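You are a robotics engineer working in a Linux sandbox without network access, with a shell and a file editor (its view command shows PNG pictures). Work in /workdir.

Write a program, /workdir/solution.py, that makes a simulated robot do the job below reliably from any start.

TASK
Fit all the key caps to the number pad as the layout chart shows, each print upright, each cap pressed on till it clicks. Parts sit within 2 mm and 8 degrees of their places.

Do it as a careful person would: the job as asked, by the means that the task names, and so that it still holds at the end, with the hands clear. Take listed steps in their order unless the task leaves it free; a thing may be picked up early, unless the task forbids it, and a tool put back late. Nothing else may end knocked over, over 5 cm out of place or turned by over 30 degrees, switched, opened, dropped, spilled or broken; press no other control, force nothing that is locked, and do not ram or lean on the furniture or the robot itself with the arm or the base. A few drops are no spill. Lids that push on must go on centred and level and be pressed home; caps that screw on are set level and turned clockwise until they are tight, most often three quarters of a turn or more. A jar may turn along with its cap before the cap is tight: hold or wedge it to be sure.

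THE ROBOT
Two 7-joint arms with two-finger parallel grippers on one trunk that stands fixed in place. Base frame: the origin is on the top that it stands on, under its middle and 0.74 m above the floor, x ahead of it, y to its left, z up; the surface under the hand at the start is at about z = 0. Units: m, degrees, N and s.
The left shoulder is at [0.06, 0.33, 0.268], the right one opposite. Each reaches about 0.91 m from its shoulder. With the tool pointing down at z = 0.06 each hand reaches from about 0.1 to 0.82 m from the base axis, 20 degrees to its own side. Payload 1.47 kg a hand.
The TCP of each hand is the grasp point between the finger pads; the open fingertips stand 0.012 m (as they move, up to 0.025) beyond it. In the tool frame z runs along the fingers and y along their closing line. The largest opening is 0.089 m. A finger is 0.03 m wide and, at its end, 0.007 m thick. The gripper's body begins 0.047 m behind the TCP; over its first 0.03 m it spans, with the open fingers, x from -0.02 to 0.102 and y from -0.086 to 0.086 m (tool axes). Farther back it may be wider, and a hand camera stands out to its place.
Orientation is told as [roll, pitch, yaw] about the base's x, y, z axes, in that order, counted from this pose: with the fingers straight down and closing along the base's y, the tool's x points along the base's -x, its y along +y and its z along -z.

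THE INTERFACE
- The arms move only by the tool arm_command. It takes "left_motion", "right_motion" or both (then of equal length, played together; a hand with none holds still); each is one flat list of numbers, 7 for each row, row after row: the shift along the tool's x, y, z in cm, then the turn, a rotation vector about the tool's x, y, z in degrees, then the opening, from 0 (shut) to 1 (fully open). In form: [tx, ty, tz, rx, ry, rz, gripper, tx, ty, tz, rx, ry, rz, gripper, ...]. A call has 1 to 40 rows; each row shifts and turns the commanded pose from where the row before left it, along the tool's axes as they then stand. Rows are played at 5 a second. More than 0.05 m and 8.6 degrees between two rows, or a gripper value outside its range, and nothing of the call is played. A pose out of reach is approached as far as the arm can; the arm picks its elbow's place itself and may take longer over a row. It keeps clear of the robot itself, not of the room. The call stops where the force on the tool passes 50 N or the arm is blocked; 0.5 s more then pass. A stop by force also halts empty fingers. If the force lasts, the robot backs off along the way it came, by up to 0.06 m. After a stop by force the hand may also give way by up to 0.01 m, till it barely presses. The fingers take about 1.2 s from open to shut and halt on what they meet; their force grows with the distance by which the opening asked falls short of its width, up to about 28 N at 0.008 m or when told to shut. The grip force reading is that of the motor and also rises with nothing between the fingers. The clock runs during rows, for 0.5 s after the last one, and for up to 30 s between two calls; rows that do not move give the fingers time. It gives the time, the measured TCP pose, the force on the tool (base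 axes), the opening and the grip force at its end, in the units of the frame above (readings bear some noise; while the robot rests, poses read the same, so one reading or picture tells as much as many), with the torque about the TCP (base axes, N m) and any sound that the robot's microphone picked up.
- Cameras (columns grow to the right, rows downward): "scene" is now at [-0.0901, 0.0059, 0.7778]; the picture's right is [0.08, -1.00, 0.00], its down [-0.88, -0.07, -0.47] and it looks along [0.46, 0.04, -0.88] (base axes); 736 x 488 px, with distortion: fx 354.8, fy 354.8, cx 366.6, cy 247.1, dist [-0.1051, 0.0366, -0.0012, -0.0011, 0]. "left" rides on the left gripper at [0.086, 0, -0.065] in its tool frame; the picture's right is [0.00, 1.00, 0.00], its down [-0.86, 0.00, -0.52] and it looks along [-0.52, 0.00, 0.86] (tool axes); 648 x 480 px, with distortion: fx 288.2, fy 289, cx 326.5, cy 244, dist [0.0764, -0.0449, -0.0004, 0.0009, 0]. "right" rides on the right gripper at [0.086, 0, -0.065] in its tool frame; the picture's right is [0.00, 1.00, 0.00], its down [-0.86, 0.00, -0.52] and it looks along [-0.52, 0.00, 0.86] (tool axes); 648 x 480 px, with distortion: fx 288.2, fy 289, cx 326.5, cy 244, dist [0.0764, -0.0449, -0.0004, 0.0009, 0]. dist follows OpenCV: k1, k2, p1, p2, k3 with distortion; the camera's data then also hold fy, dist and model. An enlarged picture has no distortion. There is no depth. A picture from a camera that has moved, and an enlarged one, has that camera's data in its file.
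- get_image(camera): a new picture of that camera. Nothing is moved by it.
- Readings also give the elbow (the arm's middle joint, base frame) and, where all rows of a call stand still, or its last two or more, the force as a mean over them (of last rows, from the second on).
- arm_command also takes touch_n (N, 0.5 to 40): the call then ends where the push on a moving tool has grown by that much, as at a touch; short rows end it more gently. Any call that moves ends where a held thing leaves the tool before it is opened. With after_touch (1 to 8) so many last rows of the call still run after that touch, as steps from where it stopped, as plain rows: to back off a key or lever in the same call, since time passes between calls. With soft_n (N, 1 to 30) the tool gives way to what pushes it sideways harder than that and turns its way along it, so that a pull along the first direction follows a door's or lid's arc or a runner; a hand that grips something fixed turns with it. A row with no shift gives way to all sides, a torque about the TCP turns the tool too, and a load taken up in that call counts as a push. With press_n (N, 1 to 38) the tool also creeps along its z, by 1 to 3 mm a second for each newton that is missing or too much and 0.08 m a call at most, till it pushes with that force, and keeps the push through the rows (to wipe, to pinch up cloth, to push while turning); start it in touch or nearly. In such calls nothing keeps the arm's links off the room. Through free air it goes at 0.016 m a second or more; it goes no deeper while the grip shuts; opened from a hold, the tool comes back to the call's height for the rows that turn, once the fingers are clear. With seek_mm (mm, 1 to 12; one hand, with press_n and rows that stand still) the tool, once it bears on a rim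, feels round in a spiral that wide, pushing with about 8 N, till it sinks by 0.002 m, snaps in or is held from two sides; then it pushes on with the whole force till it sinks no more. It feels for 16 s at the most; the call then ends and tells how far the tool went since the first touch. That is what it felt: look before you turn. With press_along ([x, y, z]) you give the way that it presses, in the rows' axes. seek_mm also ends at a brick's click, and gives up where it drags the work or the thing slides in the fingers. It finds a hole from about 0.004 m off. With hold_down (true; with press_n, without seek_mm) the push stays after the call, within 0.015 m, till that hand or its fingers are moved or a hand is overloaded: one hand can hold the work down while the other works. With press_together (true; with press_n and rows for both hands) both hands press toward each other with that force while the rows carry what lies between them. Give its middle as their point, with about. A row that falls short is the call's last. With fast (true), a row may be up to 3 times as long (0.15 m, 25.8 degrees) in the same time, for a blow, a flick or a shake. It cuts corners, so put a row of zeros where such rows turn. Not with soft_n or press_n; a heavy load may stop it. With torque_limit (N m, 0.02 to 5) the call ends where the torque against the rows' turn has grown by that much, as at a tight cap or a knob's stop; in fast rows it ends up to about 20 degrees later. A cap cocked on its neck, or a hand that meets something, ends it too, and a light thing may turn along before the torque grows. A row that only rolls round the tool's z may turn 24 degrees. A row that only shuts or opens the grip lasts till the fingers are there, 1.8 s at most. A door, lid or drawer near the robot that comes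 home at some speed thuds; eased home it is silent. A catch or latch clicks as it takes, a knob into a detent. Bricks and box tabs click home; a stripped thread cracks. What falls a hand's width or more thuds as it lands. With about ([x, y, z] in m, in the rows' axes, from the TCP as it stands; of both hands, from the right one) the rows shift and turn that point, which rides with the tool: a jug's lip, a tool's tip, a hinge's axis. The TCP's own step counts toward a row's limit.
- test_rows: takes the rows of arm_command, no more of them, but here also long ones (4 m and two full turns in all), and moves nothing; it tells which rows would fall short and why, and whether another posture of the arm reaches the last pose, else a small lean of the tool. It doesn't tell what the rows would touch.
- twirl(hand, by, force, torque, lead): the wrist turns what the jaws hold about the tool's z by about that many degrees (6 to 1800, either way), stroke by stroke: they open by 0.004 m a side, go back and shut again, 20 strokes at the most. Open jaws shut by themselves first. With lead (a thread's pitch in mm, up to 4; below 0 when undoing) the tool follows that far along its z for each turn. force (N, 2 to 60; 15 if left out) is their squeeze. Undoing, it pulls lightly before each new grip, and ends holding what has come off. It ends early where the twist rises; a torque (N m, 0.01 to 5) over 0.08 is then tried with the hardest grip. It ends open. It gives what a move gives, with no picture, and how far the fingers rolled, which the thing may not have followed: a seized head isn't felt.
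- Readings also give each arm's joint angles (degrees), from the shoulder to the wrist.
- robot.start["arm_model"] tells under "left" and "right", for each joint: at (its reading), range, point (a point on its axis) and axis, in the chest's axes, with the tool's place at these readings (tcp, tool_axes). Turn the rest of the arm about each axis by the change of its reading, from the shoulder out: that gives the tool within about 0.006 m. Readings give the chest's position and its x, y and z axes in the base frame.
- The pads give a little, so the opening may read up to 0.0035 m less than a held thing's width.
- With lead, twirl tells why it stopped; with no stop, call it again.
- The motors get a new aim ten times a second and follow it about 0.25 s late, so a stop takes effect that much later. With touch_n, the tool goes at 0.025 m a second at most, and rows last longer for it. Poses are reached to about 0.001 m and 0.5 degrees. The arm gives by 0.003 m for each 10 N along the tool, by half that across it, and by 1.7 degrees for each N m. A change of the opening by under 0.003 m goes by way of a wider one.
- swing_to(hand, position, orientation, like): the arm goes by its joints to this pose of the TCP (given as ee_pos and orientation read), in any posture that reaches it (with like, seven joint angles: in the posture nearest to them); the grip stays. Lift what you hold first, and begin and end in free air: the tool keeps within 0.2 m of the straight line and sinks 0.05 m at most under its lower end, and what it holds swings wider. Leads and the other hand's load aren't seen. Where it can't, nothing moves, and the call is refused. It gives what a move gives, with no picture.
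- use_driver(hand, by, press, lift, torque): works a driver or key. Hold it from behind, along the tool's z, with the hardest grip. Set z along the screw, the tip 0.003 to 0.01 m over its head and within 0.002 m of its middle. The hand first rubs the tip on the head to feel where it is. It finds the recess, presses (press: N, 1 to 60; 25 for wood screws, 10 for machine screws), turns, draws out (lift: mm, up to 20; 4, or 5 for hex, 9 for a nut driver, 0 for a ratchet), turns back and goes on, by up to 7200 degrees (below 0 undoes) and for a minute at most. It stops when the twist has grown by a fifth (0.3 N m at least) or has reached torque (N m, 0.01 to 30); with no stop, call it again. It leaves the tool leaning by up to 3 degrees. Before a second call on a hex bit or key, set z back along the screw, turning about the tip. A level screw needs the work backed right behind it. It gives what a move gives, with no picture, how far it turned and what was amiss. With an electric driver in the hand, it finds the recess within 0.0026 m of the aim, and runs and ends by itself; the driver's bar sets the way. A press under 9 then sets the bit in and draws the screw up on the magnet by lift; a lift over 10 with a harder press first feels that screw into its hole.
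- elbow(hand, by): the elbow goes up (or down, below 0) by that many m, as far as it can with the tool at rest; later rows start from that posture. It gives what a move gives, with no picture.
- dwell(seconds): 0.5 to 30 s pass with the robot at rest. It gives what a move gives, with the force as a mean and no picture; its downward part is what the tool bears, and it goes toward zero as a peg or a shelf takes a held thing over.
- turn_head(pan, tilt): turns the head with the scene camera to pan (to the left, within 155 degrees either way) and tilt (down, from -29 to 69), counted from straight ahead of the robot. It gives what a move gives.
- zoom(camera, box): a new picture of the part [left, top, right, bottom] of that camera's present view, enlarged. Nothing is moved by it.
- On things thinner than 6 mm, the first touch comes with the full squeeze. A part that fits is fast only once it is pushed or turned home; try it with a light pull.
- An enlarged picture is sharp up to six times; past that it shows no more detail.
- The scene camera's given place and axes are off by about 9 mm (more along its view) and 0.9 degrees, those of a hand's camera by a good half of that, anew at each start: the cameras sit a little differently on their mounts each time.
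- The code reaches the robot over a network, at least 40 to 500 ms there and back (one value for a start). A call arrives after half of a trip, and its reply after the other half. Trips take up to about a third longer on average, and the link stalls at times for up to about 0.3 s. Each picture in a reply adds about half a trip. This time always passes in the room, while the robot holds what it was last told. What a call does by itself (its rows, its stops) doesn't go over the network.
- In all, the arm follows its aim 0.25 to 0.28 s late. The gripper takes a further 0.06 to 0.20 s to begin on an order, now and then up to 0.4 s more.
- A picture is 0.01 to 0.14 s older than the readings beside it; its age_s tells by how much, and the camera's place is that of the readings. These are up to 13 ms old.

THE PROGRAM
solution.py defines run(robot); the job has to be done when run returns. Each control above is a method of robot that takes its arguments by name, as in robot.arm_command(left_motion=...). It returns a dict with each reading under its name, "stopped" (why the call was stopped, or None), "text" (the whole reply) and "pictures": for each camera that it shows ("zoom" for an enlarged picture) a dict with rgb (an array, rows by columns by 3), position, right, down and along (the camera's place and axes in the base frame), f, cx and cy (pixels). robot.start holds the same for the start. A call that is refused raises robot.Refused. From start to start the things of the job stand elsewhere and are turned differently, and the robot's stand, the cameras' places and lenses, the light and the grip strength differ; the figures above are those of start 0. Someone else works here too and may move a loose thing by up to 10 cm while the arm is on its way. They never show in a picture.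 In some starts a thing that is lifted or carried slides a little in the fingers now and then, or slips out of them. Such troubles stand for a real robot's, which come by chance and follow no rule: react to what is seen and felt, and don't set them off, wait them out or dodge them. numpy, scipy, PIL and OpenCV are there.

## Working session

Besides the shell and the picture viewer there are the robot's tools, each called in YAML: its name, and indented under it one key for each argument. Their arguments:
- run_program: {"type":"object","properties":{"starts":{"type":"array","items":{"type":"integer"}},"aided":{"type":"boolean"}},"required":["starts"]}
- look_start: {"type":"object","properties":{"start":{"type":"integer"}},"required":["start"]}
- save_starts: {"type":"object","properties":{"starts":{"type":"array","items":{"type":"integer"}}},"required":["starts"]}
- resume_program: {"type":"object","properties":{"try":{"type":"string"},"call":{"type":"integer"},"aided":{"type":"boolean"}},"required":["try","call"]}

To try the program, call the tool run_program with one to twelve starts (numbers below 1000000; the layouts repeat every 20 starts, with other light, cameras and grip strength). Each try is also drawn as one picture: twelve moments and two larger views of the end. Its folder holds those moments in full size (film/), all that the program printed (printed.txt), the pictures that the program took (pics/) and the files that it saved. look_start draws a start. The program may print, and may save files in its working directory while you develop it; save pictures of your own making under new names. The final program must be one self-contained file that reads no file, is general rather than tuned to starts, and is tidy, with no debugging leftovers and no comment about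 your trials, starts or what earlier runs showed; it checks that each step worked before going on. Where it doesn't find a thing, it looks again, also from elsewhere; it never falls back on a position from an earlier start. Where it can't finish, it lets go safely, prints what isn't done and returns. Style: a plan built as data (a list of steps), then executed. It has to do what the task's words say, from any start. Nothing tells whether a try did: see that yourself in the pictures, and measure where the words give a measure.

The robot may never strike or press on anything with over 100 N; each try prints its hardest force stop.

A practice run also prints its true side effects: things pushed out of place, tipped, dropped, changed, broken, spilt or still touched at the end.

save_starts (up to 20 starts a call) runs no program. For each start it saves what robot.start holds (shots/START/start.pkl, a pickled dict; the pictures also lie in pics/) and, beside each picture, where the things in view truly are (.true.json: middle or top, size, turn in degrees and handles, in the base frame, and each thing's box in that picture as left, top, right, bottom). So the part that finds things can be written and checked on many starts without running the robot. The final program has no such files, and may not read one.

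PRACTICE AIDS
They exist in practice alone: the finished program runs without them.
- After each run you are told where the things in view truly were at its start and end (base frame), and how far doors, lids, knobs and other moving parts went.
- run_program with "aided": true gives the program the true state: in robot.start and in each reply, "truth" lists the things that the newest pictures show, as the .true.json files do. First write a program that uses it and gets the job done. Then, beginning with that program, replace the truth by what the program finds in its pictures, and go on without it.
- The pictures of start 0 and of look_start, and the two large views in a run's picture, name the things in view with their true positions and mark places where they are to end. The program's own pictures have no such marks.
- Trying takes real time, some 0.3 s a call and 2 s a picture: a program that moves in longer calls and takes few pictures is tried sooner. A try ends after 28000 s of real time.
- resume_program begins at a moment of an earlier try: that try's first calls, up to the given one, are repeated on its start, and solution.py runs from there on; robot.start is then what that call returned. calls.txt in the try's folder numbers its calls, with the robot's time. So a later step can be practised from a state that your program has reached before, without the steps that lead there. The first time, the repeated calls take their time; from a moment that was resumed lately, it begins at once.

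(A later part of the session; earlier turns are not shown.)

```bash
cd /workdir; cat > dev/base.py <<'E'
import numpy as np, cv2, time, pickle, os
from scipy.spatial.transform import Rotation as Rot
R0=np.diag([-1.,1.,-1.])
def ori(roll=0,pitch=0,yaw=0): return Rot.from_euler('xyz',[roll,pitch,yaw],degrees=True).as_matrix()@R0
def pose(r,h): return np.array(r[h+'_ee_pos'],float), ori(*r[h+'_orientation'])
def rows_between(p0,Ra,p1,Rb,g,step=0.045,turn=8.0,nmin=1):
    rv=Rot.from_matrix(Ra.T@Rb).as_rotvec(degrees=True)
    n=max(nmin,int(np.ceil(np.linalg.norm(p1-p0)/step)),int(np.ceil(np.linalg.norm(rv)/turn)))
    out=[];R=Ra
    for i in range(n):
        out.append(list(R.T@(p1-p0)/n*100)+list(rv/n)+[g])
        R=R@Rot.from_rotvec(rv/n,degrees=True).as_matrix()
    return out
class Bot:
    def __init__(s,robot):
        s.robot=robot; s.r=robot.start; s.g={'left':1.,'right':1.}; s.log=[]
    def cmd(s,h,rows,**kw):
        t=time.time()
        s.r=s.robot.arm_command(**{h+'_motion':[float(x) for r in rows for x in r]},**kw)
        r=s.r
        print('%s t=%.1f'%(h,r['time']),r[h+'_ee_pos'],r[h+'_orientation'],'F',r[h+'_ft_force'],'w',r[h+'_gripper_width'],r[h+'_finger_force'],'stop',r['stopped'],'real %.1f'%(time.time()-t),[l for l in r['text'].split('\n') if 'sound' in l or 'click' in l])
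        return r
    def go(s,h,p,R,g=None,step=0.045,still=0,**kw):
        if g is not None: s.g[h]=g
        p0,Ra=pose(s.r,h)
        rows=rows_between(p0,Ra,np.array(p,float),R,s.g[h],step)+[[0]*6+[s.g[h]]]*still
        for i in range(0,len(rows),40): s.cmd(h,rows[i:i+40],**kw)
        return s.r
def proj(pic,P):
    d=np.asarray(P,float)-pic['position']
    x=d@pic['right']/(d@pic['along']); y=d@pic['down']/(d@pic['along'])
    k=pic.get('dist')
    if k is not None:
        r2=x*x+y*y; s=1+k[0]*r2+k[1]*r2*r2
        x,y=x*s+2*k[2]*x*y+k[3]*(r2+2*x*x), y*s+k[2]*(r2+2*y*y)+2*k[3]*x*y
    return np.stack([pic['cx']+pic['f']*x,pic['cy']+pic.get('fy',pic['f'])*y],-1)
E
cat dev/base.py > solution.py; cat >> solution.py <<'E'
def run(robot):
    b=Bot(robot)
    print(os.getcwd(), os.listdir('.'), os.path.exists('/workdir/dev/base.py'))
    print([m for m in dir(robot) if not m.startswith('_')])
    r=b.go('left',[0.3,0.45,0.33],ori())
    print(r['text']); print(r.keys(), r['pictures'].keys())
    r=b.go('right',[0.3,-0.45,0.33],ori())
    t=time.time(); r=robot.get_image(camera='scene'); print(time.time()-t); print(r['text'],r.keys())
    sc=r['pictures']['scene']
    def z(cam,box):
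        t=time.time(); r=robot.zoom(camera=cam,box=box); p=r['pictures']['zoom']
        print('zoom',box,time.time()-t,{a:(v.shape if a=='rgb' else v) for a,v in p.items()}, r['text'][:300]); return p
    z('scene',[300,50,500,195])
    z('scene',[325,195,447,276])
    z('scene',[235,170,535,330])
    z('scene',[370,270,460,330])
    b.go('right',[0.36,0.0,0.12],ori())
    r=robot.get_image(camera='right'); pic=r['pictures']['right']
    u,v=proj(pic,[0.35,0.0,0.03])
    z('right',[int(u-130),max(0,int(v-130)),int(u+130),int(v+130)])
    z('right',[int(u-54),max(0,int(v-40)),int(u+54),int(v+40)])
    b.go('right',[0.31,0.0,0.07],ori(),g=0.3)
    r=robot.get_image(camera='right'); pic=r['pictures']['right']
    u,v=proj(pic,[0.33,0.0,0.03])
    z('right',[int(u-108),int(v-80),int(u+108),int(v+80)])
    z('right',[int(u-54),int(v-40),int(u+54),int(v+40)])
    b.go('right',[0.31,0.0,0.15],ori(),g=0)
    r=robot.get_image(camera='right')
    z('right',[220,300,436,460])
    r=b.go('right',[0.2,-0.093,0.10],ori(),g=1)
    r=robot.get_image(camera='right'); pic=r['pictures']['right']
    u,v=proj(pic,[0.163,-0.093,0.008])
    z('right',[int(u-54),int(v-40),int(u+54),int(v+40)])
    r=robot.test_rows(right_motion=[0,0,0,0,0,-120,1]); print(r['text'],r.keys())
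    r=robot.test_rows(right_motion=[0,0,0,0,0,120,1]); print(r['text'],r.keys())
E
```

```text
(no output)
```

run_program:
  starts: [0]
  aided: true

```text
start 0: the program ran to its end; ended at 23 s after 23 calls; force stops 0; side effects: none; picture: runs/003_start0/film.png
truly, at the start (base frame, m): key cap middle [0.31, 0.343, 0.006], turned -60.0 degrees; key cap middle [0.452, 0.304, 0.02], turned -134.0 degrees; key cap middle [0.351, -0.198, 0.02], turned -80.0 degrees; key cap middle [0.485, 0.055, 0.02], turned 170.0 degrees; key cap middle [0.216, -0.202, 0.02], turned 74.0 degrees; key cap middle [0.286, 0.184, 0.02], turned -43.0 degrees; key cap middle [0.224, 0.034, 0.02], turned 55.0 degrees; key cap middle [0.204, -0.017, 0.02], turned 121.0 degrees; key cap middle [0.295, 0.071, 0.02], turned 104.0 degrees; key cap middle [0.343, 0.239, 0.02], turned -81.0 degrees; key cap middle [0.477, -0.041, 0.02], turned -62.0 degrees; key cap middle [0.461, 0.202, 0.02], turned -111.0 degrees; key cap middle [0.399, 0.102, 0.02], turned -80.0 degrees; key cap middle [0.257, -0.145, 0.02], turned -46.0 degrees; key cap middle [0.265, -0.318, 0.02], turned -67.0 degrees; key cap middle [0.163, -0.093, 0.008], turned 96.0 degrees
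truly, at the end (base frame, m): key cap middle [0.31, 0.343, 0.006], turned -60.0 degrees; key cap middle [0.452, 0.304, 0.02], turned -134.0 degrees; key cap middle [0.351, -0.198, 0.02], turned -80.0 degrees; key cap middle [0.485, 0.055, 0.02], turned 170.0 degrees; key cap middle [0.216, -0.202, 0.02], turned 74.0 degrees; key cap middle [0.286, 0.184, 0.02], turned -43.0 degrees; key cap middle [0.224, 0.034, 0.02], turned 55.0 degrees; key cap middle [0.204, -0.017, 0.02], turned 121.0 degrees; key cap middle [0.295, 0.071, 0.02], turned 104.0 degrees; key cap middle [0.343, 0.239, 0.02], turned -81.0 degrees; key cap middle [0.477, -0.041, 0.02], turned -62.0 degrees; key cap middle [0.461, 0.202, 0.02], turned -111.0 degrees; key cap middle [0.399, 0.102, 0.02], turned -80.0 degrees; key cap middle [0.257, -0.145, 0.02], turned -46.0 degrees; key cap middle [0.265, -0.318, 0.02], turned -67.0 degrees; key cap middle [0.163, -0.093, 0.008], turned 96.0 degrees
es; it has an f, cx and cy of its own
zoom [271, 183, 379, 263] 1.276726245880127 {'position': array([0.2716, 0.0009, 0.1836]), 'right': array([ 7.0e-04,  1.0e+00, -2.2e-03]), 'down': array([8.56e-01, 6.00e-04, 5.17e-01]), 'along': array([ 0.517 , -0.0022, -0.856 ]), 'f': 1733.5, 'cx': 333.0, 'cy': 365.8, 'age_s': 0.022, 'rgb': (481, 648, 3)} 6.01 times; it has an f, cx and cy of its own
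right t=15.7 [0.3087, -0.0023, 0.0684] [0.0, -0.1, -0.1] F [0.1, -0.3, -0.3] w 0.0264 0.0 stop None real 1.8 []
zoom [225, 242, 441, 402] 1.2344350814819336 {'position': array([ 0.2221, -0.0033,  0.1332]), 'right': array([ 0.0014,  1.    , -0.002 ]), 'down': array([ 8.558e-01, -2.000e-04,  5.172e-01]), 'along': array([ 0.5172, -0.0024, -0.8558]), 'f': 873.4, 'cx': 305.1, 'cy': 9.0, 'age_s': 0.04, 'rgb': (481, 648, 3)} 3.03 times; it has an f, cx and cy of its own
zoom [279, 282, 387, 362] 1.376084327697754 {'position': array([ 0.2221, -0.0033,  0.1332]), 'right': array([ 0.0014,  1.    , -0.002 ]), 'down': array([ 8.558e-01, -2.000e-04,  5.172e-01]), 'along': array([ 0.5172, -0.0024, -0.8558]), 'f': 1736.3, 'cx': 285.4, 'cy': -223.9, 'age_s': 0.047, 'rgb': (481, 648, 3)} 6.02 times; it has an f, cx and cy of its own
right t=18.4 [0.3099, -0.0021, 0.1546] [0.2, -0.2, 0.0] F [0.7, 0.5, -0.5] w 0.0 21.0 stop None real 1.4 []
zoom [220, 300, 436, 460] 1.2766244411468506 {'position': array([ 0.2234, -0.0027,  0.2192]), 'right': array([ 0.0016,  1.    , -0.0021]), 'down': array([ 8.559e-01, -3.000e-04,  5.171e-01]), 'along': array([ 0.5171, -0.0026, -0.8559]), 'f': 874.9, 'cx': 319.8, 'cy': -161.5, 'age_s': 0.03, 'rgb': (481, 648, 3)} 3.04 times; it has an f, cx and cy of its own
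right t=21.2 [0.1998, -0.0912, 0.0963] [0.1, 0.3, 0.0] F [0.0, -0.5, 0.3] w 0.089 0.1 stop None real 1.8 []
zoom [271, 137, 379, 217] 1.2155566215515137 {'position': array([ 0.1135, -0.0921,  0.1617]), 'right': array([-2.0e-04,  1.0e+00, -2.2e-03]), 'down': array([0.8597, 0.0013, 0.5109]), 'along': array([ 0.5109, -0.0019, -0.8597]), 'f': 1736.3, 'cx': 333.0, 'cy': 639.4, 'age_s': 0.035, 'rgb': (481, 648, 3)} 6.02 times; it has an f, cx and cy of its own
right hand would fall short: row 1 (row 1: joint 2, 7 at its end (1 is at the shoulder); short by 0.001 m and 5.0 degrees; another posture of the arm reaches the last pose) dict_keys(['stopped', 'text', 'right hand would fall short', 'truth', 'pictures'])
every row is in reach dict_keys(['stopped', 'text', 'every row is in reach', 'truth', 'pictures'])
```

```bash
cd /workdir/runs/003_start0; ls -R; cat calls.txt; cut -c1-900 printed.txt
```

```text
.:
calls.txt
film
film.png
pics
printed.txt
solution.py

./film:
00_0s.png
01_6s.png
02_6s.png
03_6s.png
04_6s.png
05_12s.png
06_12s.png
07_17s.png
08_17s.png
09_23s.png
10_23s.png
11_23s.png

./pics:
000_left.json
000_left.png
000_right.json
000_right.png
000_scene.json
000_scene.png
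004_scene.json
004_scene.png
005_zoom.json
005_zoom.png
006_zoom.json
006_zoom.png
007_zoom.json
007_zoom.png
008_zoom.json
008_zoom.png
011_right.json
011_right.png
012_zoom.json
012_zoom.png
013_zoom.json
013_zoom.png
015_right.json
015_right.png
016_zoom.json
016_zoom.png
017_zoom.json
017_zoom.png
020_right.json
020_right.png
021_zoom.json
021_zoom.png
023_right.json
023_right.png
024_zoom.json
024_zoom.png
1 2.5 s arm_command
2 5.9 s arm_command
3 6.3 s get_image
4 6.8 s zoom
5 7.3 s zoom
6 7.8 s zoom
7 8.3 s zoom
8 11.7 s arm_command
9 12.0 s get_image
10 12.5 s zoom
11 13.0 s zoom
12 15.7 s arm_command
13 16.0 s get_image
14 16.5 s zoom
15 17.0 s zoom
16 18.4 s arm_command
17 18.8 s get_image
18 19.2 s zoom
19 21.2 s arm_command
20 21.5 s get_image
21 22.0 s zoom
22 22.4 s test_rows
23 22.8 s test_rows
/workdir/runs/003_start0 ['.link', 'solution.py', 'printed.txt', 'pics'] True
['Refused', 'start']
left t=2.5 [0.3016, 0.45, 0.3318] [0.0, -0.1, 0.0] F [-0.7, 0.0, 0.0] w 0.0889 0.0 stop None real 2.0 []
time: 2.5
left_ee_pos: [0.3016, 0.45, 0.3318]
left_orientation: [0.0, -0.1, 0.0]
left_ft_force: [-0.7, 0.0, 0.0]
left_wrist_torque: [0.02, -0.01, 0.01]
left_gripper_width: 0.0889
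left_finger_force: 0.0
left_joint angles: [61.1, -74.5, -38.7, 129.7, -41.4, 114.0, -150.7]
left_elbow: [-0.0431, 0.5834, 0.3848]
right_ee_pos: [0.3872, -0.0599, 0.3248]
right_orientation: [0.0, 0.0, 0.0]
right_ft_force: [-0.4, -0.6, 0.8]
right_wrist_torque: [0.0, 0.02, 0.0]
right_gripper_width: 0.0889
right_finger_force: 0.2
right_joint angles: [38.0, -10.7, 1.4, 112.5, 0.3, 78.2, -140.7]
right_elbow: [0.0556, -0.3332, 0.5651]
left joints allow a turn about the tool's z of: [60.0, -360.0]
chest position: [-0.0001, 0.0, 0.2678]
chest axes: [[1.0, 0.0, 0.0], [0.0, 1.0, 0.0], [0.0, 0.0, 1.0]]
head pan, tilt: [4.8, 62.2]
dict_keys(['stopped', 'text', 'time', 'left_ee_pos', 'left_orientation', 'left_ft_force', 'left_wrist_torque', 'left_gripper_width', 'left_finger_force', 'left_joint angles', 'left_elbow', 'right_ee_pos', 'right_orientation', 'right_ft_force', 'right_wrist_torque', 'right_gripper_width', 'right_finger_force', 'right_joint angles', 'right_elbow', "left joints allow a turn about the tool's z of", 'chest position', 'chest axes', 'head pan, tilt', 'truth', 'pictures']) dict_keys([])
right t=5.9 [0.3035, -0.4471, 0.3299] [0.0, 0.0, 0.0] F [0.2, -0.4, -0.2] w 0.0889 0.1 stop None real 2.7 []
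2.296985149383545
taken dict_keys(['stopped', 'text', 'taken', 'truth', 'pictures'])
zoom [300, 50, 500, 195] 1.2900378704071045 {'position': array([-0.0901,  0.0059,  0.7778]), 'right': array([ 0.0834, -0.9965,  0.    ]), 'down': array([-0.8815, -0.0737, -0.4665]), 'along': array([ 0.4649,  0.0389, -0.8845]), 'f': 1125.3, 'cx': 255.5, 'cy': 652.0, 'age_s': 0.036, 'rgb': (486, 736, 3)} 3.17 times; it has an f, cx and cy of its own
zoom [325, 195, 447, 276] 1.5373737812042236 {'position': array([-0.0901,  0.0059,  0.7778]), 'right': array([ 0.0834, -0.9965,  0.    ]), 'down': array([-0.8815, -0.0737, -0.4665]), 'along': array([ 0.4649,  0.0389, -0.8845]), 'f': 2115.2, 'cx': 250.6, 'cy': 312.9, 'age_s': 0.047, 'rgb': (486, 736, 3)} 5.96 times; it has an f, cx and cy of its own
zoom [235, 170, 535, 330] 1.5129938125610352 {'position': array([-0.0901,  0.0059,  0.7778]), 'right': array([ 0.0834, -0.9965,  0.    ]), 'down': array([-0.8815, -0.0737, -0.4665]), 'along': array([ 0.4649,  0.0389, -0.8845]), 'f': 848.5, 'cx': 320.5, 'cy': 235.4, 'age_s': 0.031, 'rgb': (486, 736, 3)} 2.39 times; it has an f, cx and cy of its own
zoom [370, 270, 460, 330] 1.306401252746582 {'position': array([-0.0901,  0.0059,  0.7778]), 'right': array([ 0.0834, -0.9965,  0.    ]), 'down': array([-0.8815, -0.0737, -0.4665]), 'along': array([ 0.4649,  0.0389, -0.8845]), 'f': 2821.2, 'cx': -22.7, 'cy': -182.7, 'age_s': 0.032, 'rgb': (486, 736, 3)} 7.95 times; it has an f, cx and cy of its own
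right t=11.7 [0.3574, 0.0017, 0.1185] [-0.2, 0.1, 0.0] F [0.0, 0.3, -0.3] w 0.0889 0.1 stop None real 2.7 []
zoom [195, 93, 455, 353] 1.4245269298553467 {'position': array([0.2716, 0.0009, 0.1836]), 'right': array([ 8.0e-04,  1.0e+00, -2.2e-03]), 'down': array([8.56e-01, 5.00e-04, 5.17e-01]), 'along': array([ 0.517 , -0.0023, -0.856 ]), 'f': 542.5, 'cx': 326.9, 'cy': 278.4, 'age_s': 0.048, 'rgb': (481, 648, 3)} 1.88 times; it has an f, cx and cy of its own
zoom [271, 183, 379, 263] 1.276726245880127 {'position': array([0.2716, 0.0009, 0.1836]), 'right': array([ 7.0e-04,  1.0e+00, -2.2e-03]), 'down': array([8.56e-01, 6.00e-04, 5.17e-01]), 'along': array([ 0.517 , -0.0022, -0.856 ]), 'f': 1733.5, 'cx': 333.0, 'cy': 365.8, 'age_s': 0.022, 'rgb': (481, 648, 3)} 6.01 times; it has an f, cx and cy of its own
right t=15.7 [0.3087, -0.0023, 0.0684] [0.0, -0.1, -0.1] F [0.1, -0.3, -0.3] w 0.0264 0.0 stop None real 1.8 []
zoom [225, 242, 441, 402] 1.2344350814819336 {'position': array([ 0.2221, -0.0033,  0.1332]), 'right': array([ 0.0014,  1.    , -0.002 ]), 'down': array([ 8.558e-01, -2.000e-04,  5.172e-01]), 'along': array([ 0.5172, -0.0024, -0.8558]), 'f': 873.4, 'cx': 305.1, 'cy': 9.0, 'age_s': 0.04, 'rgb': (481, 648, 3)} 3.03 times; it has an f, cx and cy of its own
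zoom [279, 282, 387, 362] 1.376084327697754 {'position': array([ 0.2221, -0.0033,  0.1332]), 'right': array([ 0.0014,  1.    , -0.002 ]), 'down': array([ 8.558e-01, -2.000e-04,  5.172e-01]), 'along': array([ 0.5172, -0.0024, -0.8558]), 'f': 1736.3, 'cx': 285.4, 'cy': -223.9, 'age_s': 0.047, 'rgb': (481, 648, 3)} 6.02 times; it has an f, cx and cy of its own
right t=18.4 [0.3099, -0.0021, 0.1546] [0.2, -0.2, 0.0] F [0.7, 0.5, -0.5] w 0.0 21.0 stop None real 1.4 []
zoom [220, 300, 436, 460] 1.2766244411468506 {'position': array([ 0.2234, -0.0027,  0.2192]), 'right': array([ 0.0016,  1.    , -0.0021]), 'down': array([ 8.559e-01, -3.000e-04,  5.171e-01]), 'along': array([ 0.5171, -0.0026, -0.8559]), 'f': 874.9, 'cx': 319.8, 'cy': -161.5, 'age_s': 0.03, 'rgb': (481, 648, 3)} 3.04 times; it has an f, cx and cy of its own
right t=21.2 [0.1998, -0.0912, 0.0963] [0.1, 0.3, 0.0] F [0.0, -0.5, 0.3] w 0.089 0.1 stop None real 1.8 []
zoom [271, 137, 379, 217] 1.2155566215515137 {'position': array([ 0.1135, -0.0921,  0.1617]), 'right': array([-2.0e-04,  1.0e+00, -2.2e-03]), 'down': array([0.8597, 0.0013, 0.5109]), 'along': array([ 0.5109, -0.0019, -0.8597]), 'f': 1736.3, 'cx': 333.0, 'cy': 639.4, 'age_s': 0.035, 'rgb': (481, 648, 3)} 6.02 times; it has an f, cx and cy of its own
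right hand would fall short: row 1 (row 1: joint 2, 7 at its end (1 is at the shoulder); short by 0.001 m and 5.0 degrees; another posture of the arm reaches the last pose) dict_keys(['stopped', 'text', 'right hand would fall short', 'truth', 'pictures'])
every row is in reach dict_keys(['stopped', 'text', 'every row is in reach', 'truth', 'pictures'])
```

View /workdir/runs/003_start0/pics/005_zoom.png

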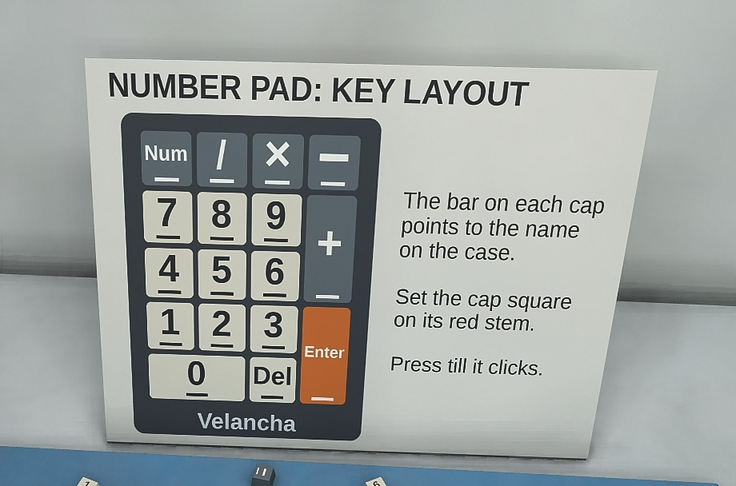

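View /workdir/runs/003_start0/pics/006_zoom.png

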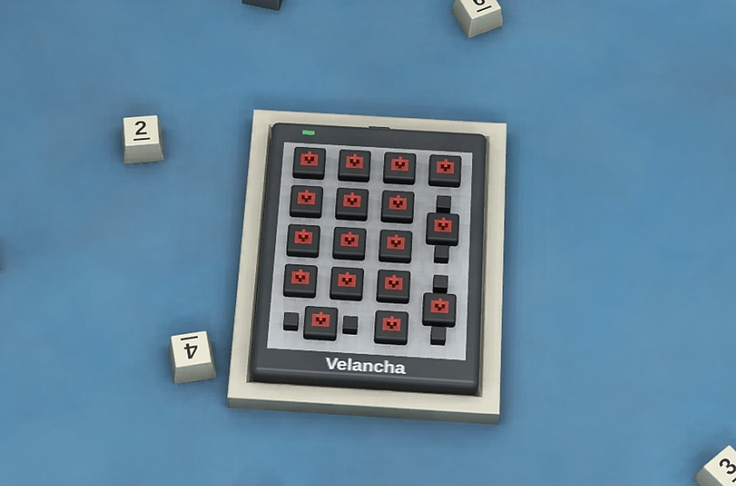

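View /workdir/runs/003_start0/pics/007_zoom.png

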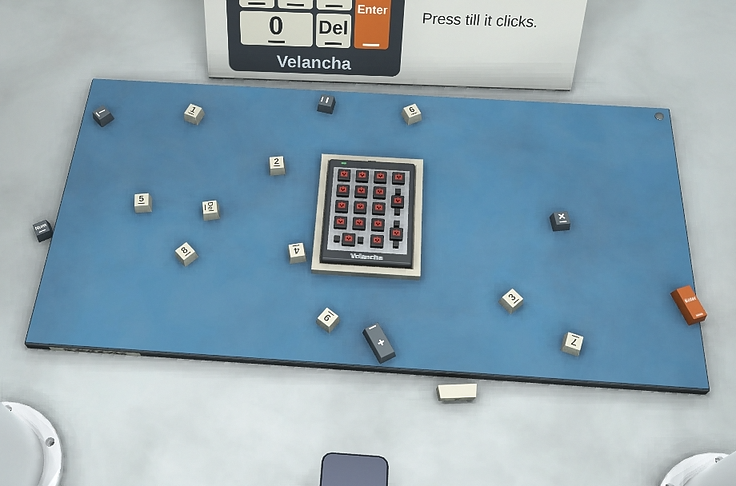

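View /workdir/runs/003_start0/pics/012_zoom.png

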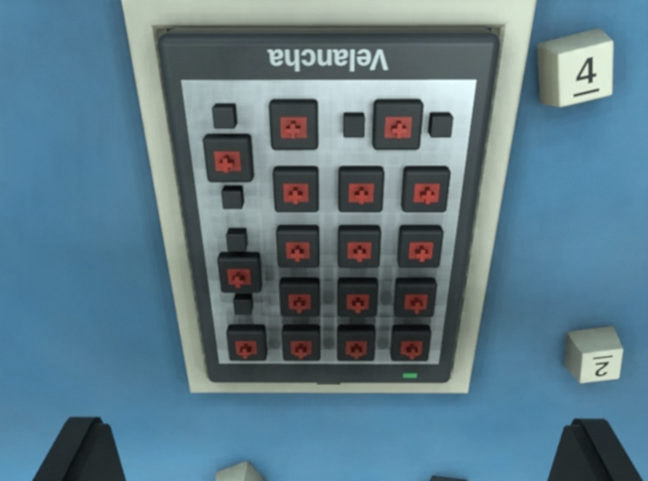

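View /workdir/runs/003_start0/pics/017_zoom.png

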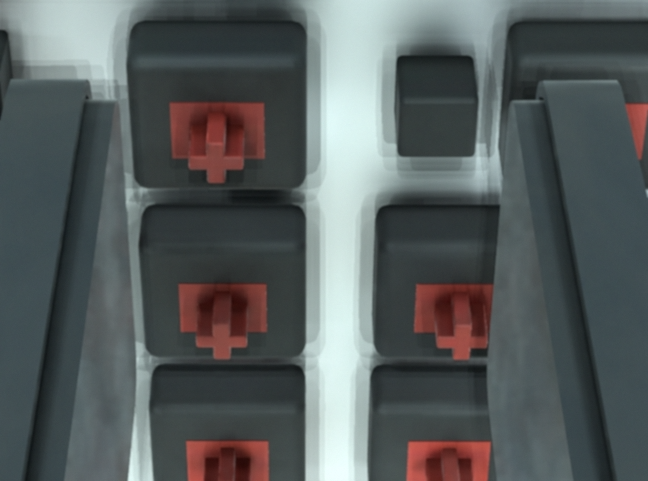

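View /workdir/runs/003_start0/pics/016_zoom.png

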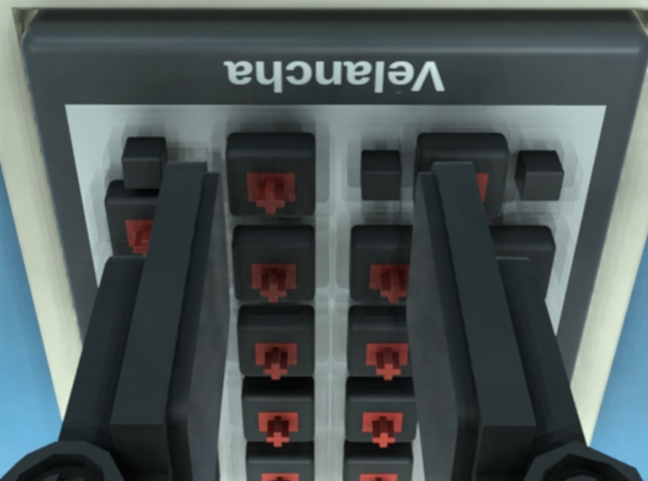

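View /workdir/runs/003_start0/pics/021_zoom.png

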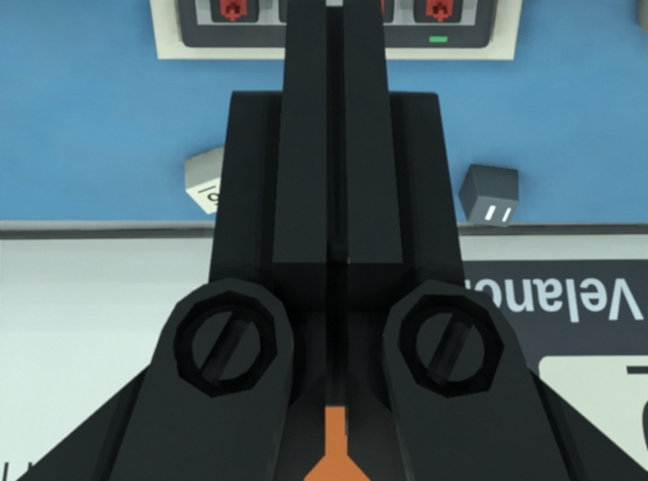

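View /workdir/runs/003_start0/pics/024_zoom.png

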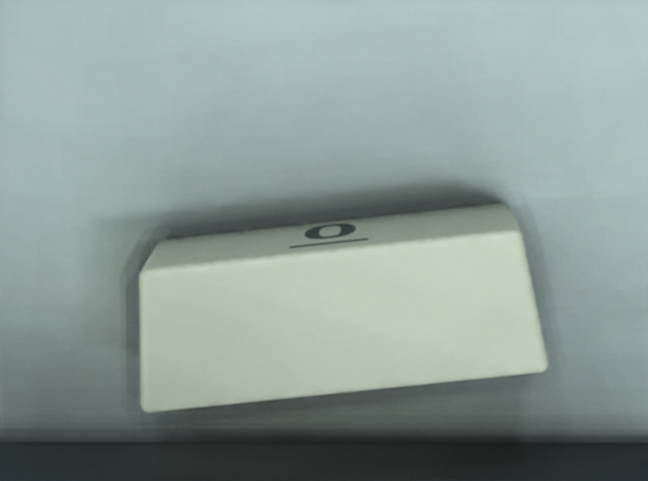

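View /workdir/runs/003_start0/film.png

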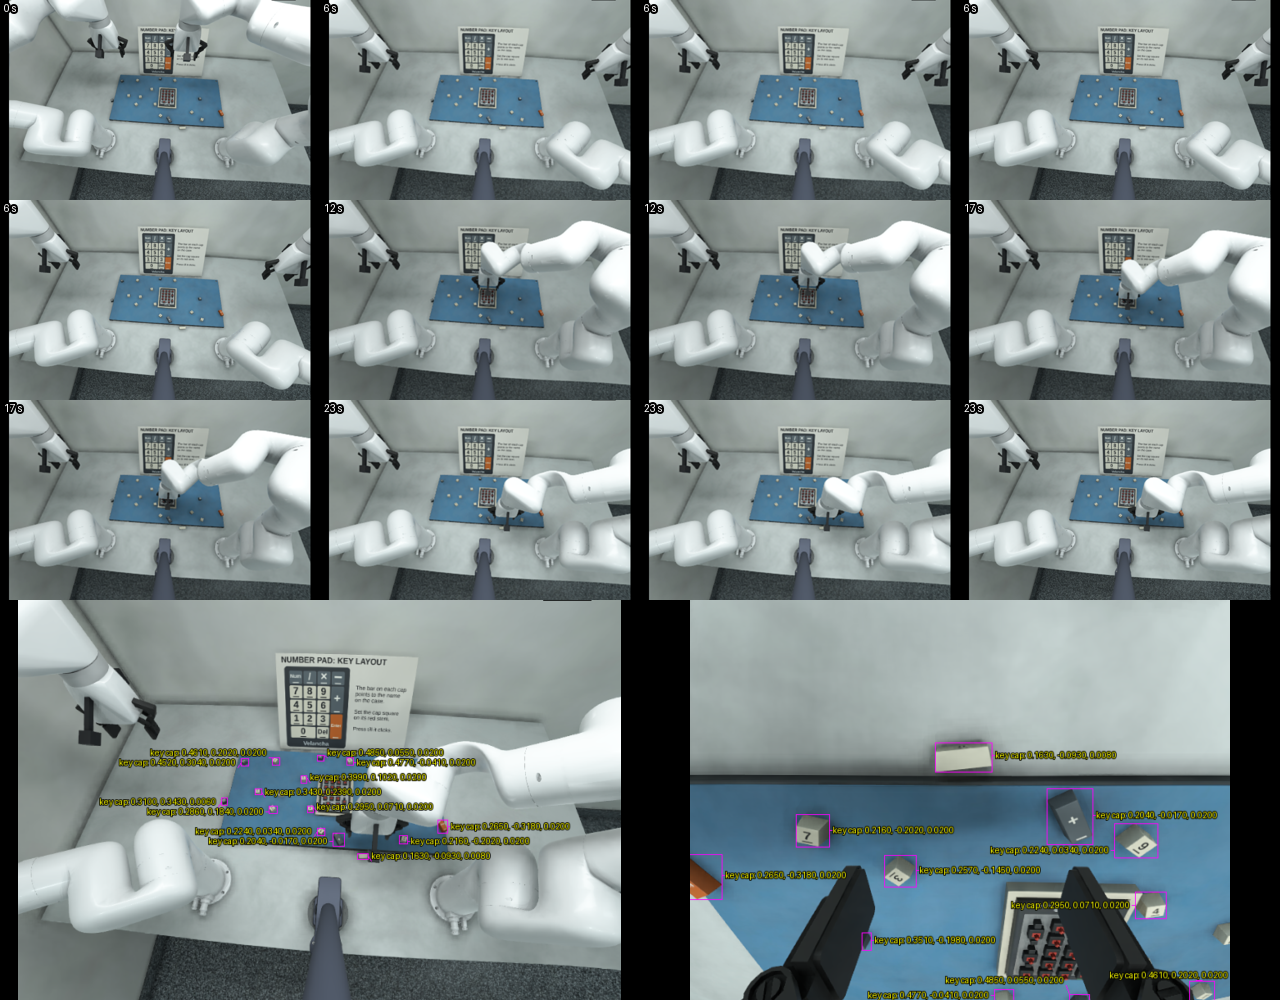

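```bash
cd /workdir; cat dev/base.py > solution.py; cat >> solution.py <<'E'
def run(robot):
    b=Bot(robot); V=[]
    def z(cam,box,tag):
        r=robot.zoom(camera=cam,box=[float(x) for x in box]); p=r['pictures']['zoom']
        V.append(dict(tag=tag,cam=cam,pic=p,r={k:v for k,v in b.r.items() if k not in('pictures','truth')},box=box)); return p
    b.go('left',[0.3,0.45,0.33],ori())
    h='right'
    print('precision')
    for i in range(3): b.go(h,[0.33,0,0.10],ori())
    b.cmd(h,[[0]*6+[1]]); b.cmd(h,[[0]*6+[1]]*5)
    for d in (0.05,0.05,0.05,-0.05,-0.05,-0.05,0.2,-0.2,1,-1): b.cmd(h,[[d,0,0,0,0,0,1]])
    for d in (0.05,0.05,-0.05,-0.05,1,-1): b.cmd(h,[[0,0,d,0,0,0,1]])
    b.cmd(h,[[0,0,-4,0,0,0,1]]*2);b.cmd(h,[[0,0,4,0,0,0,1]]*2)
    b.cmd(h,[[0,0,-1,0,0,0,1]]*8);b.cmd(h,[[0,0,1,0,0,0,1]]*8)
    b.cmd(h,[[0,4,0,0,0,0,1]]*2+[[0]*6+[1]]*4);b.cmd(h,[[0,-4,0,0,0,0,1]]*2+[[0]*6+[1]]*4)
    C=np.array([0.35,0.0,0.035])
    for h,sg in (('right',-1),('left',1)):
        for yaw,pitch,dist in ((0,0,0.17),(0,25,0.17),(0,-10,0.22),(90,0,0.17),(90,30,0.15),(180,0,0.17),(180,20,0.2),(270,0,0.17)):
            R=ori(0,0,sg*yaw)@Rot.from_euler('y',pitch,degrees=True).as_matrix()
            al=np.array([-0.52,0,0.854]); 
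            p=C-R@(np.array([0.086,0,-0.065])+al*dist)
            b.go(h,p,R); b.go(h,p,R)
            print(b.r[h+'_joint angles'],b.r[h+'_elbow'])
            w=288*0.06/dist
            z(h,[326-w*1.35,244-w,326+w*1.35,244+w],'pad')
        for yaw in (180,90,0): b.go(h,[0.33,sg*0.1,0.2],ori(0,0,sg*yaw))
        b.go(h,[0.3,sg*0.45,0.33],ori())
    pickle.dump(V,open('views.pkl','wb'))
E
```

```text
(no output)
```

run_program:
  starts: [0]

```text
start 0: the program ran to its end; ended at 125 s after 84 calls; force stops 0; side effects: none; picture: runs/004_start0/film.png
truly, at the start (base frame, m): key cap middle [0.31, 0.343, 0.006], turned -60.0 degrees; key cap middle [0.452, 0.304, 0.02], turned -134.0 degrees; key cap middle [0.351, -0.198, 0.02], turned -80.0 degrees; key cap middle [0.485, 0.055, 0.02], turned 170.0 degrees; key cap middle [0.216, -0.202, 0.02], turned 74.0 degrees; key cap middle [0.286, 0.184, 0.02], turned -43.0 degrees; key cap middle [0.224, 0.034, 0.02], turned 55.0 degrees; key cap middle [0.204, -0.017, 0.02], turned 121.0 degrees; key cap middle [0.295, 0.071, 0.02], turned 104.0 degrees; key cap middle [0.343, 0.239, 0.02], turned -81.0 degrees; key cap middle [0.477, -0.041, 0.02], turned -62.0 degrees; key cap middle [0.461, 0.202, 0.02], turned -111.0 degrees; key cap middle [0.399, 0.102, 0.02], turned -80.0 degrees; key cap middle [0.257, -0.145, 0.02], turned -46.0 degrees; key cap middle [0.265, -0.318, 0.02], turned -67.0 degrees; key cap middle [0.163, -0.093, 0.008], turned 96.0 degrees
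truly, at the end (base frame, m): key cap middle [0.31, 0.343, 0.006], turned -60.0 degrees; key cap middle [0.452, 0.304, 0.02], turned -134.0 degrees; key cap middle [0.351, -0.198, 0.02], turned -80.0 degrees; key cap middle [0.485, 0.055, 0.02], turned 170.0 degrees; key cap middle [0.216, -0.202, 0.02], turned 74.0 degrees; key cap middle [0.286, 0.184, 0.02], turned -43.0 degrees; key cap middle [0.224, 0.034, 0.02], turned 55.0 degrees; key cap middle [0.204, -0.017, 0.02], turned 121.0 degrees; key cap middle [0.295, 0.071, 0.02], turned 104.0 degrees; key cap middle [0.343, 0.239, 0.02], turned -81.0 degrees; key cap middle [0.477, -0.041, 0.02], turned -62.0 degrees; key cap middle [0.461, 0.202, 0.02], turned -111.0 degrees; key cap middle [0.399, 0.102, 0.02], turned -80.0 degrees; key cap middle [0.257, -0.145, 0.02], turned -46.0 degrees; key cap middle [0.265, -0.318, 0.02], turned -67.0 degrees; key cap middle [0.163, -0.093, 0.008], turned 96.0 degrees
5505]
left t=87.0 [0.3812, 0.0014, 0.1078] [-0.1, 25.0, 0.1] F [-0.5, 0.1, -0.2] w 0.0889 0.1 stop None real 2.2 []
left t=88.0 [0.3826, 0.0011, 0.1097] [-0.1, 25.0, 0.2] F [-0.3, -0.3, 0.3] w 0.0889 0.1 stop None real 2.4 []
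[165.4, -38.7, -117.9, 108.6, -16.4, 70.8, -124.9] [0.2699, 0.3373, 0.4819]
left t=90.4 [0.2996, 0.0006, 0.1531] [-0.2, -10.2, 0.0] F [-0.5, -0.1, 0.1] w 0.0889 0.2 stop None real 2.6 []
left t=91.4 [0.3007, -0.0009, 0.1511] [-0.1, -10.0, -0.1] F [-0.6, 0.1, 0.9] w 0.0889 0.1 stop None real 1.2 []
[116.6, -16.3, -58.0, 140.5, -31.1, 47.2, -99.9] [0.1249, 0.3591, 0.5549]
left t=95.2 [0.3517, -0.0021, 0.1138] [0.1, -0.3, 90.1] F [-0.5, 0.6, 0.6] w 0.0889 0.1 stop None real 5.1 []
left t=96.2 [0.3492, -0.0029, 0.1143] [0.1, 0.2, 90.0] F [-0.2, -0.9, 0.5] w 0.0889 0.1 stop None real 2.4 []
[112.8, 9.2, -64.4, 132.4, 12.2, 44.1, -50.1] [0.0763, 0.2469, 0.5534]
left t=98.3 [0.3505, 0.0382, 0.0852] [0.3, 30.3, 90.0] F [0.2, 0.1, -0.5] w 0.0889 0.1 stop None real 2.4 []
left t=99.4 [0.3503, 0.039, 0.0859] [-0.3, 29.6, 89.8] F [-0.1, 0.5, -0.1] w 0.0889 0.1 stop None real 1.6 []
[120.2, -18.4, -82.0, 154.8, 29.1, 11.0, -82.2] [0.1468, 0.3788, 0.5449]
left t=103.1 [0.3507, -0.0002, 0.1157] [0.0, -0.1, -179.9] F [-0.1, -0.2, -0.1] w 0.0889 0.1 stop None real 4.0 []
left t=104.1 [0.3532, 0.001, 0.1155] [0.0, -0.1, 179.9] F [0.4, -0.5, -0.9] w 0.0889 0.0 stop None real 2.0 []
[85.0, 4.9, -36.9, 132.4, 4.4, 43.8, 45.0] [0.0965, 0.2679, 0.5557]
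left t=106.2 [0.3303, -0.0007, 0.1406] [0.3, 20.3, -179.9] F [0.1, 0.9, -1.0] w 0.0889 0.0 stop None real 1.8 []
left t=107.2 [0.3304, 0.0002, 0.1393] [-0.3, 20.2, 180.0] F [0.0, 0.1, -0.4] w 0.0889 0.1 stop None real 1.2 []
[87.0, -7.4, -30.7, 143.1, -35.4, 37.3, 83.6] [0.0875, 0.3255, 0.5641]
left t=110.9 [0.3519, 0.003, 0.1161] [-0.3, 0.0, -90.0] F [0.4, 0.1, 0.6] w 0.0889 0.1 stop None real 3.4 []
left t=112.0 [0.3494, 0.0018, 0.1149] [-0.2, 0.0, -90.2] F [-0.7, 0.2, -0.3] w 0.0889 0.1 stop None real 2.0 []
[79.1, 4.1, -30.6, 133.0, 3.3, 43.6, 135.9] [0.1003, 0.2691, 0.5583]
left t=115.8 [0.3287, 0.0992, 0.199] [0.1, 0.4, -179.9] F [0.1, 0.6, -0.7] w 0.0889 0.0 stop None real 3.5 []
left t=119.1 [0.3299, 0.1013, 0.2013] [0.2, 0.1, 89.8] F [1.1, 0.3, 0.0] w 0.0889 0.0 stop None real 3.6 []
left t=122.4 [0.3309, 0.0997, 0.1998] [-0.1, 0.2, 0.1] F [0.6, -0.2, -0.5] w 0.0889 0.1 stop None real 4.6 []
left t=125.0 [0.3003, 0.4495, 0.3303] [-0.1, -0.2, 0.2] F [-0.6, 1.0, 0.7] w 0.0889 0.0 stop None real 3.0 []
```

```bash
cd /workdir/runs/004_start0; head -50 printed.txt | sed 's/ F \[.*//' ; cd /workdir; python3 -c "
import pickle,cv2,numpy as np
V=pickle.load(open('runs/004_start0/views.pkl','rb'))
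ims=[cv2.resize(v['pic']['rgb'][:,:,::-1],(432,320),interpolation=cv2.INTER_AREA) for v in V[:9]]
cv2.imwrite('v/a.png',np.vstack([np.hstack(ims[i:i+3]) for i in (0,3,6)]))"
```

```text
left t=1.8 [0.3003, 0.4503, 0.331] [-0.2, -0.3, 0.1]
precision
right t=3.9 [0.3315, -0.0005, 0.0992] [-0.1, 0.0, -0.1]
right t=4.9 [0.33, 0.0001, 0.1003] [0.0, 0.0, 0.0]
right t=5.9 [0.3302, 0.0, 0.1002] [0.0, 0.0, 0.0]
right t=7.0 [0.3301, 0.0, 0.1002] [0.0, 0.0, 0.0]
right t=8.8 [0.3302, 0.0, 0.1002] [0.0, 0.0, 0.0]
right t=9.9 [0.3292, -0.0001, 0.0993] [0.0, 0.0, 0.0]
right t=11.0 [0.3279, 0.0, 0.0992] [0.0, 0.0, 0.0]
right t=12.1 [0.328, -0.0001, 0.0991] [0.0, 0.0, 0.0]
right t=13.1 [0.328, -0.0001, 0.0991] [0.0, 0.0, 0.0]
right t=14.2 [0.328, -0.0001, 0.0991] [0.0, 0.0, 0.0]
right t=15.2 [0.3296, -0.0002, 0.0992] [0.0, 0.0, 0.0]
right t=16.3 [0.3274, 0.0009, 0.1004] [0.0, -0.1, 0.0]
right t=17.3 [0.329, 0.0007, 0.0999] [0.0, 0.0, 0.0]
right t=18.4 [0.3188, 0.0022, 0.0987] [0.0, -0.1, -0.1]
right t=19.5 [0.3284, 0.0017, 0.0992] [0.0, 0.1, 0.0]
right t=20.6 [0.3285, 0.0017, 0.0985] [0.0, 0.0, 0.0]
right t=21.6 [0.3287, 0.0009, 0.0997] [0.0, 0.0, 0.0]
right t=22.7 [0.3283, 0.0017, 0.0992] [0.0, 0.0, 0.0]
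right t=23.7 [0.3282, 0.0016, 0.1006] [0.0, 0.0, 0.0]
right t=24.8 [0.3279, 0.0017, 0.0903] [0.0, 0.0, 0.0]
right t=25.8 [0.3285, 0.0006, 0.1005] [0.0, 0.0, 0.0]
right t=27.1 [0.3299, 0.0002, 0.1811] [0.1, -0.1, 0.0]
right t=28.4 [0.3313, 0.0002, 0.1025] [-0.1, 0.1, -0.1]
right t=30.8 [0.3292, 0.0001, 0.1812] [0.0, 0.0, 0.0]
right t=33.2 [0.3279, 0.0012, 0.1013] [0.0, 0.0, 0.0]
right t=35.3 [0.3273, 0.0813, 0.0994] [0.0, 0.0, 0.0]
right t=37.4 [0.327, -0.0013, 0.1026] [0.0, 0.0, 0.0]
right t=38.6 [0.3484, 0.0, 0.1151] [0.0, 0.0, -0.1]
right t=39.7 [0.3481, 0.0005, 0.1154] [0.0, 0.0, 0.0]
[37.8, 3.6, 11.2, 133.0, -1.0, 43.5, -130.3] [0.1124, -0.276, 0.5556]
right t=42.0 [0.3822, 0.0006, 0.1066] [0.2, 25.1, 0.3]
right t=43.0 [0.3809, -0.0001, 0.1088] [0.2, 25.1, 0.2]
[33.0, 21.5, 6.1, 108.8, 14.2, 70.2, -148.4] [0.187, -0.241, 0.5221]
right t=45.5 [0.3007, 0.0017, 0.1492] [-0.2, -10.6, -0.3]
right t=46.5 [0.2997, 0.0008, 0.1511] [-0.2, -9.9, 0.3]
[43.6, -9.1, 13.7, 141.8, -9.4, 42.2, -116.3] [0.0526, -0.3189, 0.5654]
right t=50.3 [0.3503, -0.0006, 0.1155] [-0.5, 0.1, -90.1]
right t=51.4 [0.3505, 0.003, 0.1154] [0.1, 0.2, -89.9]
[36.9, 4.1, 12.1, 132.4, -1.2, 43.4, -40.4] [0.1113, -0.2803, 0.5571]
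right t=53.5 [0.3516, -0.0388, 0.0865] [0.1, 29.8, -90.0]
right t=54.7 [0.349, -0.0377, 0.0857] [0.0, 30.2, -90.0]
[33.6, -1.9, 7.5, 150.3, 66.1, 24.7, -108.7] [0.0964, -0.3022, 0.5624]
right t=58.4 [0.3533, -0.0, 0.1131] [0.4, -0.1, 179.9]
right t=59.5 [0.3516, 0.0001, 0.1161] [-0.2, -0.1, -180.0]
[29.3, 4.0, 19.3, 132.6, -1.7, 43.6, 49.7] [0.1121, -0.2797, 0.5579]
right t=61.5 [0.3313, -0.0007, 0.1387] [0.0, 20.2, -180.0]
right t=62.6 [0.3314, 0.0005, 0.1421] [0.0, 20.0, -180.0]
[31.7, -7.6, 24.2, 143.9, -24.5, 33.9, 75.3] [0.0542, -0.3069, 0.5646]
```

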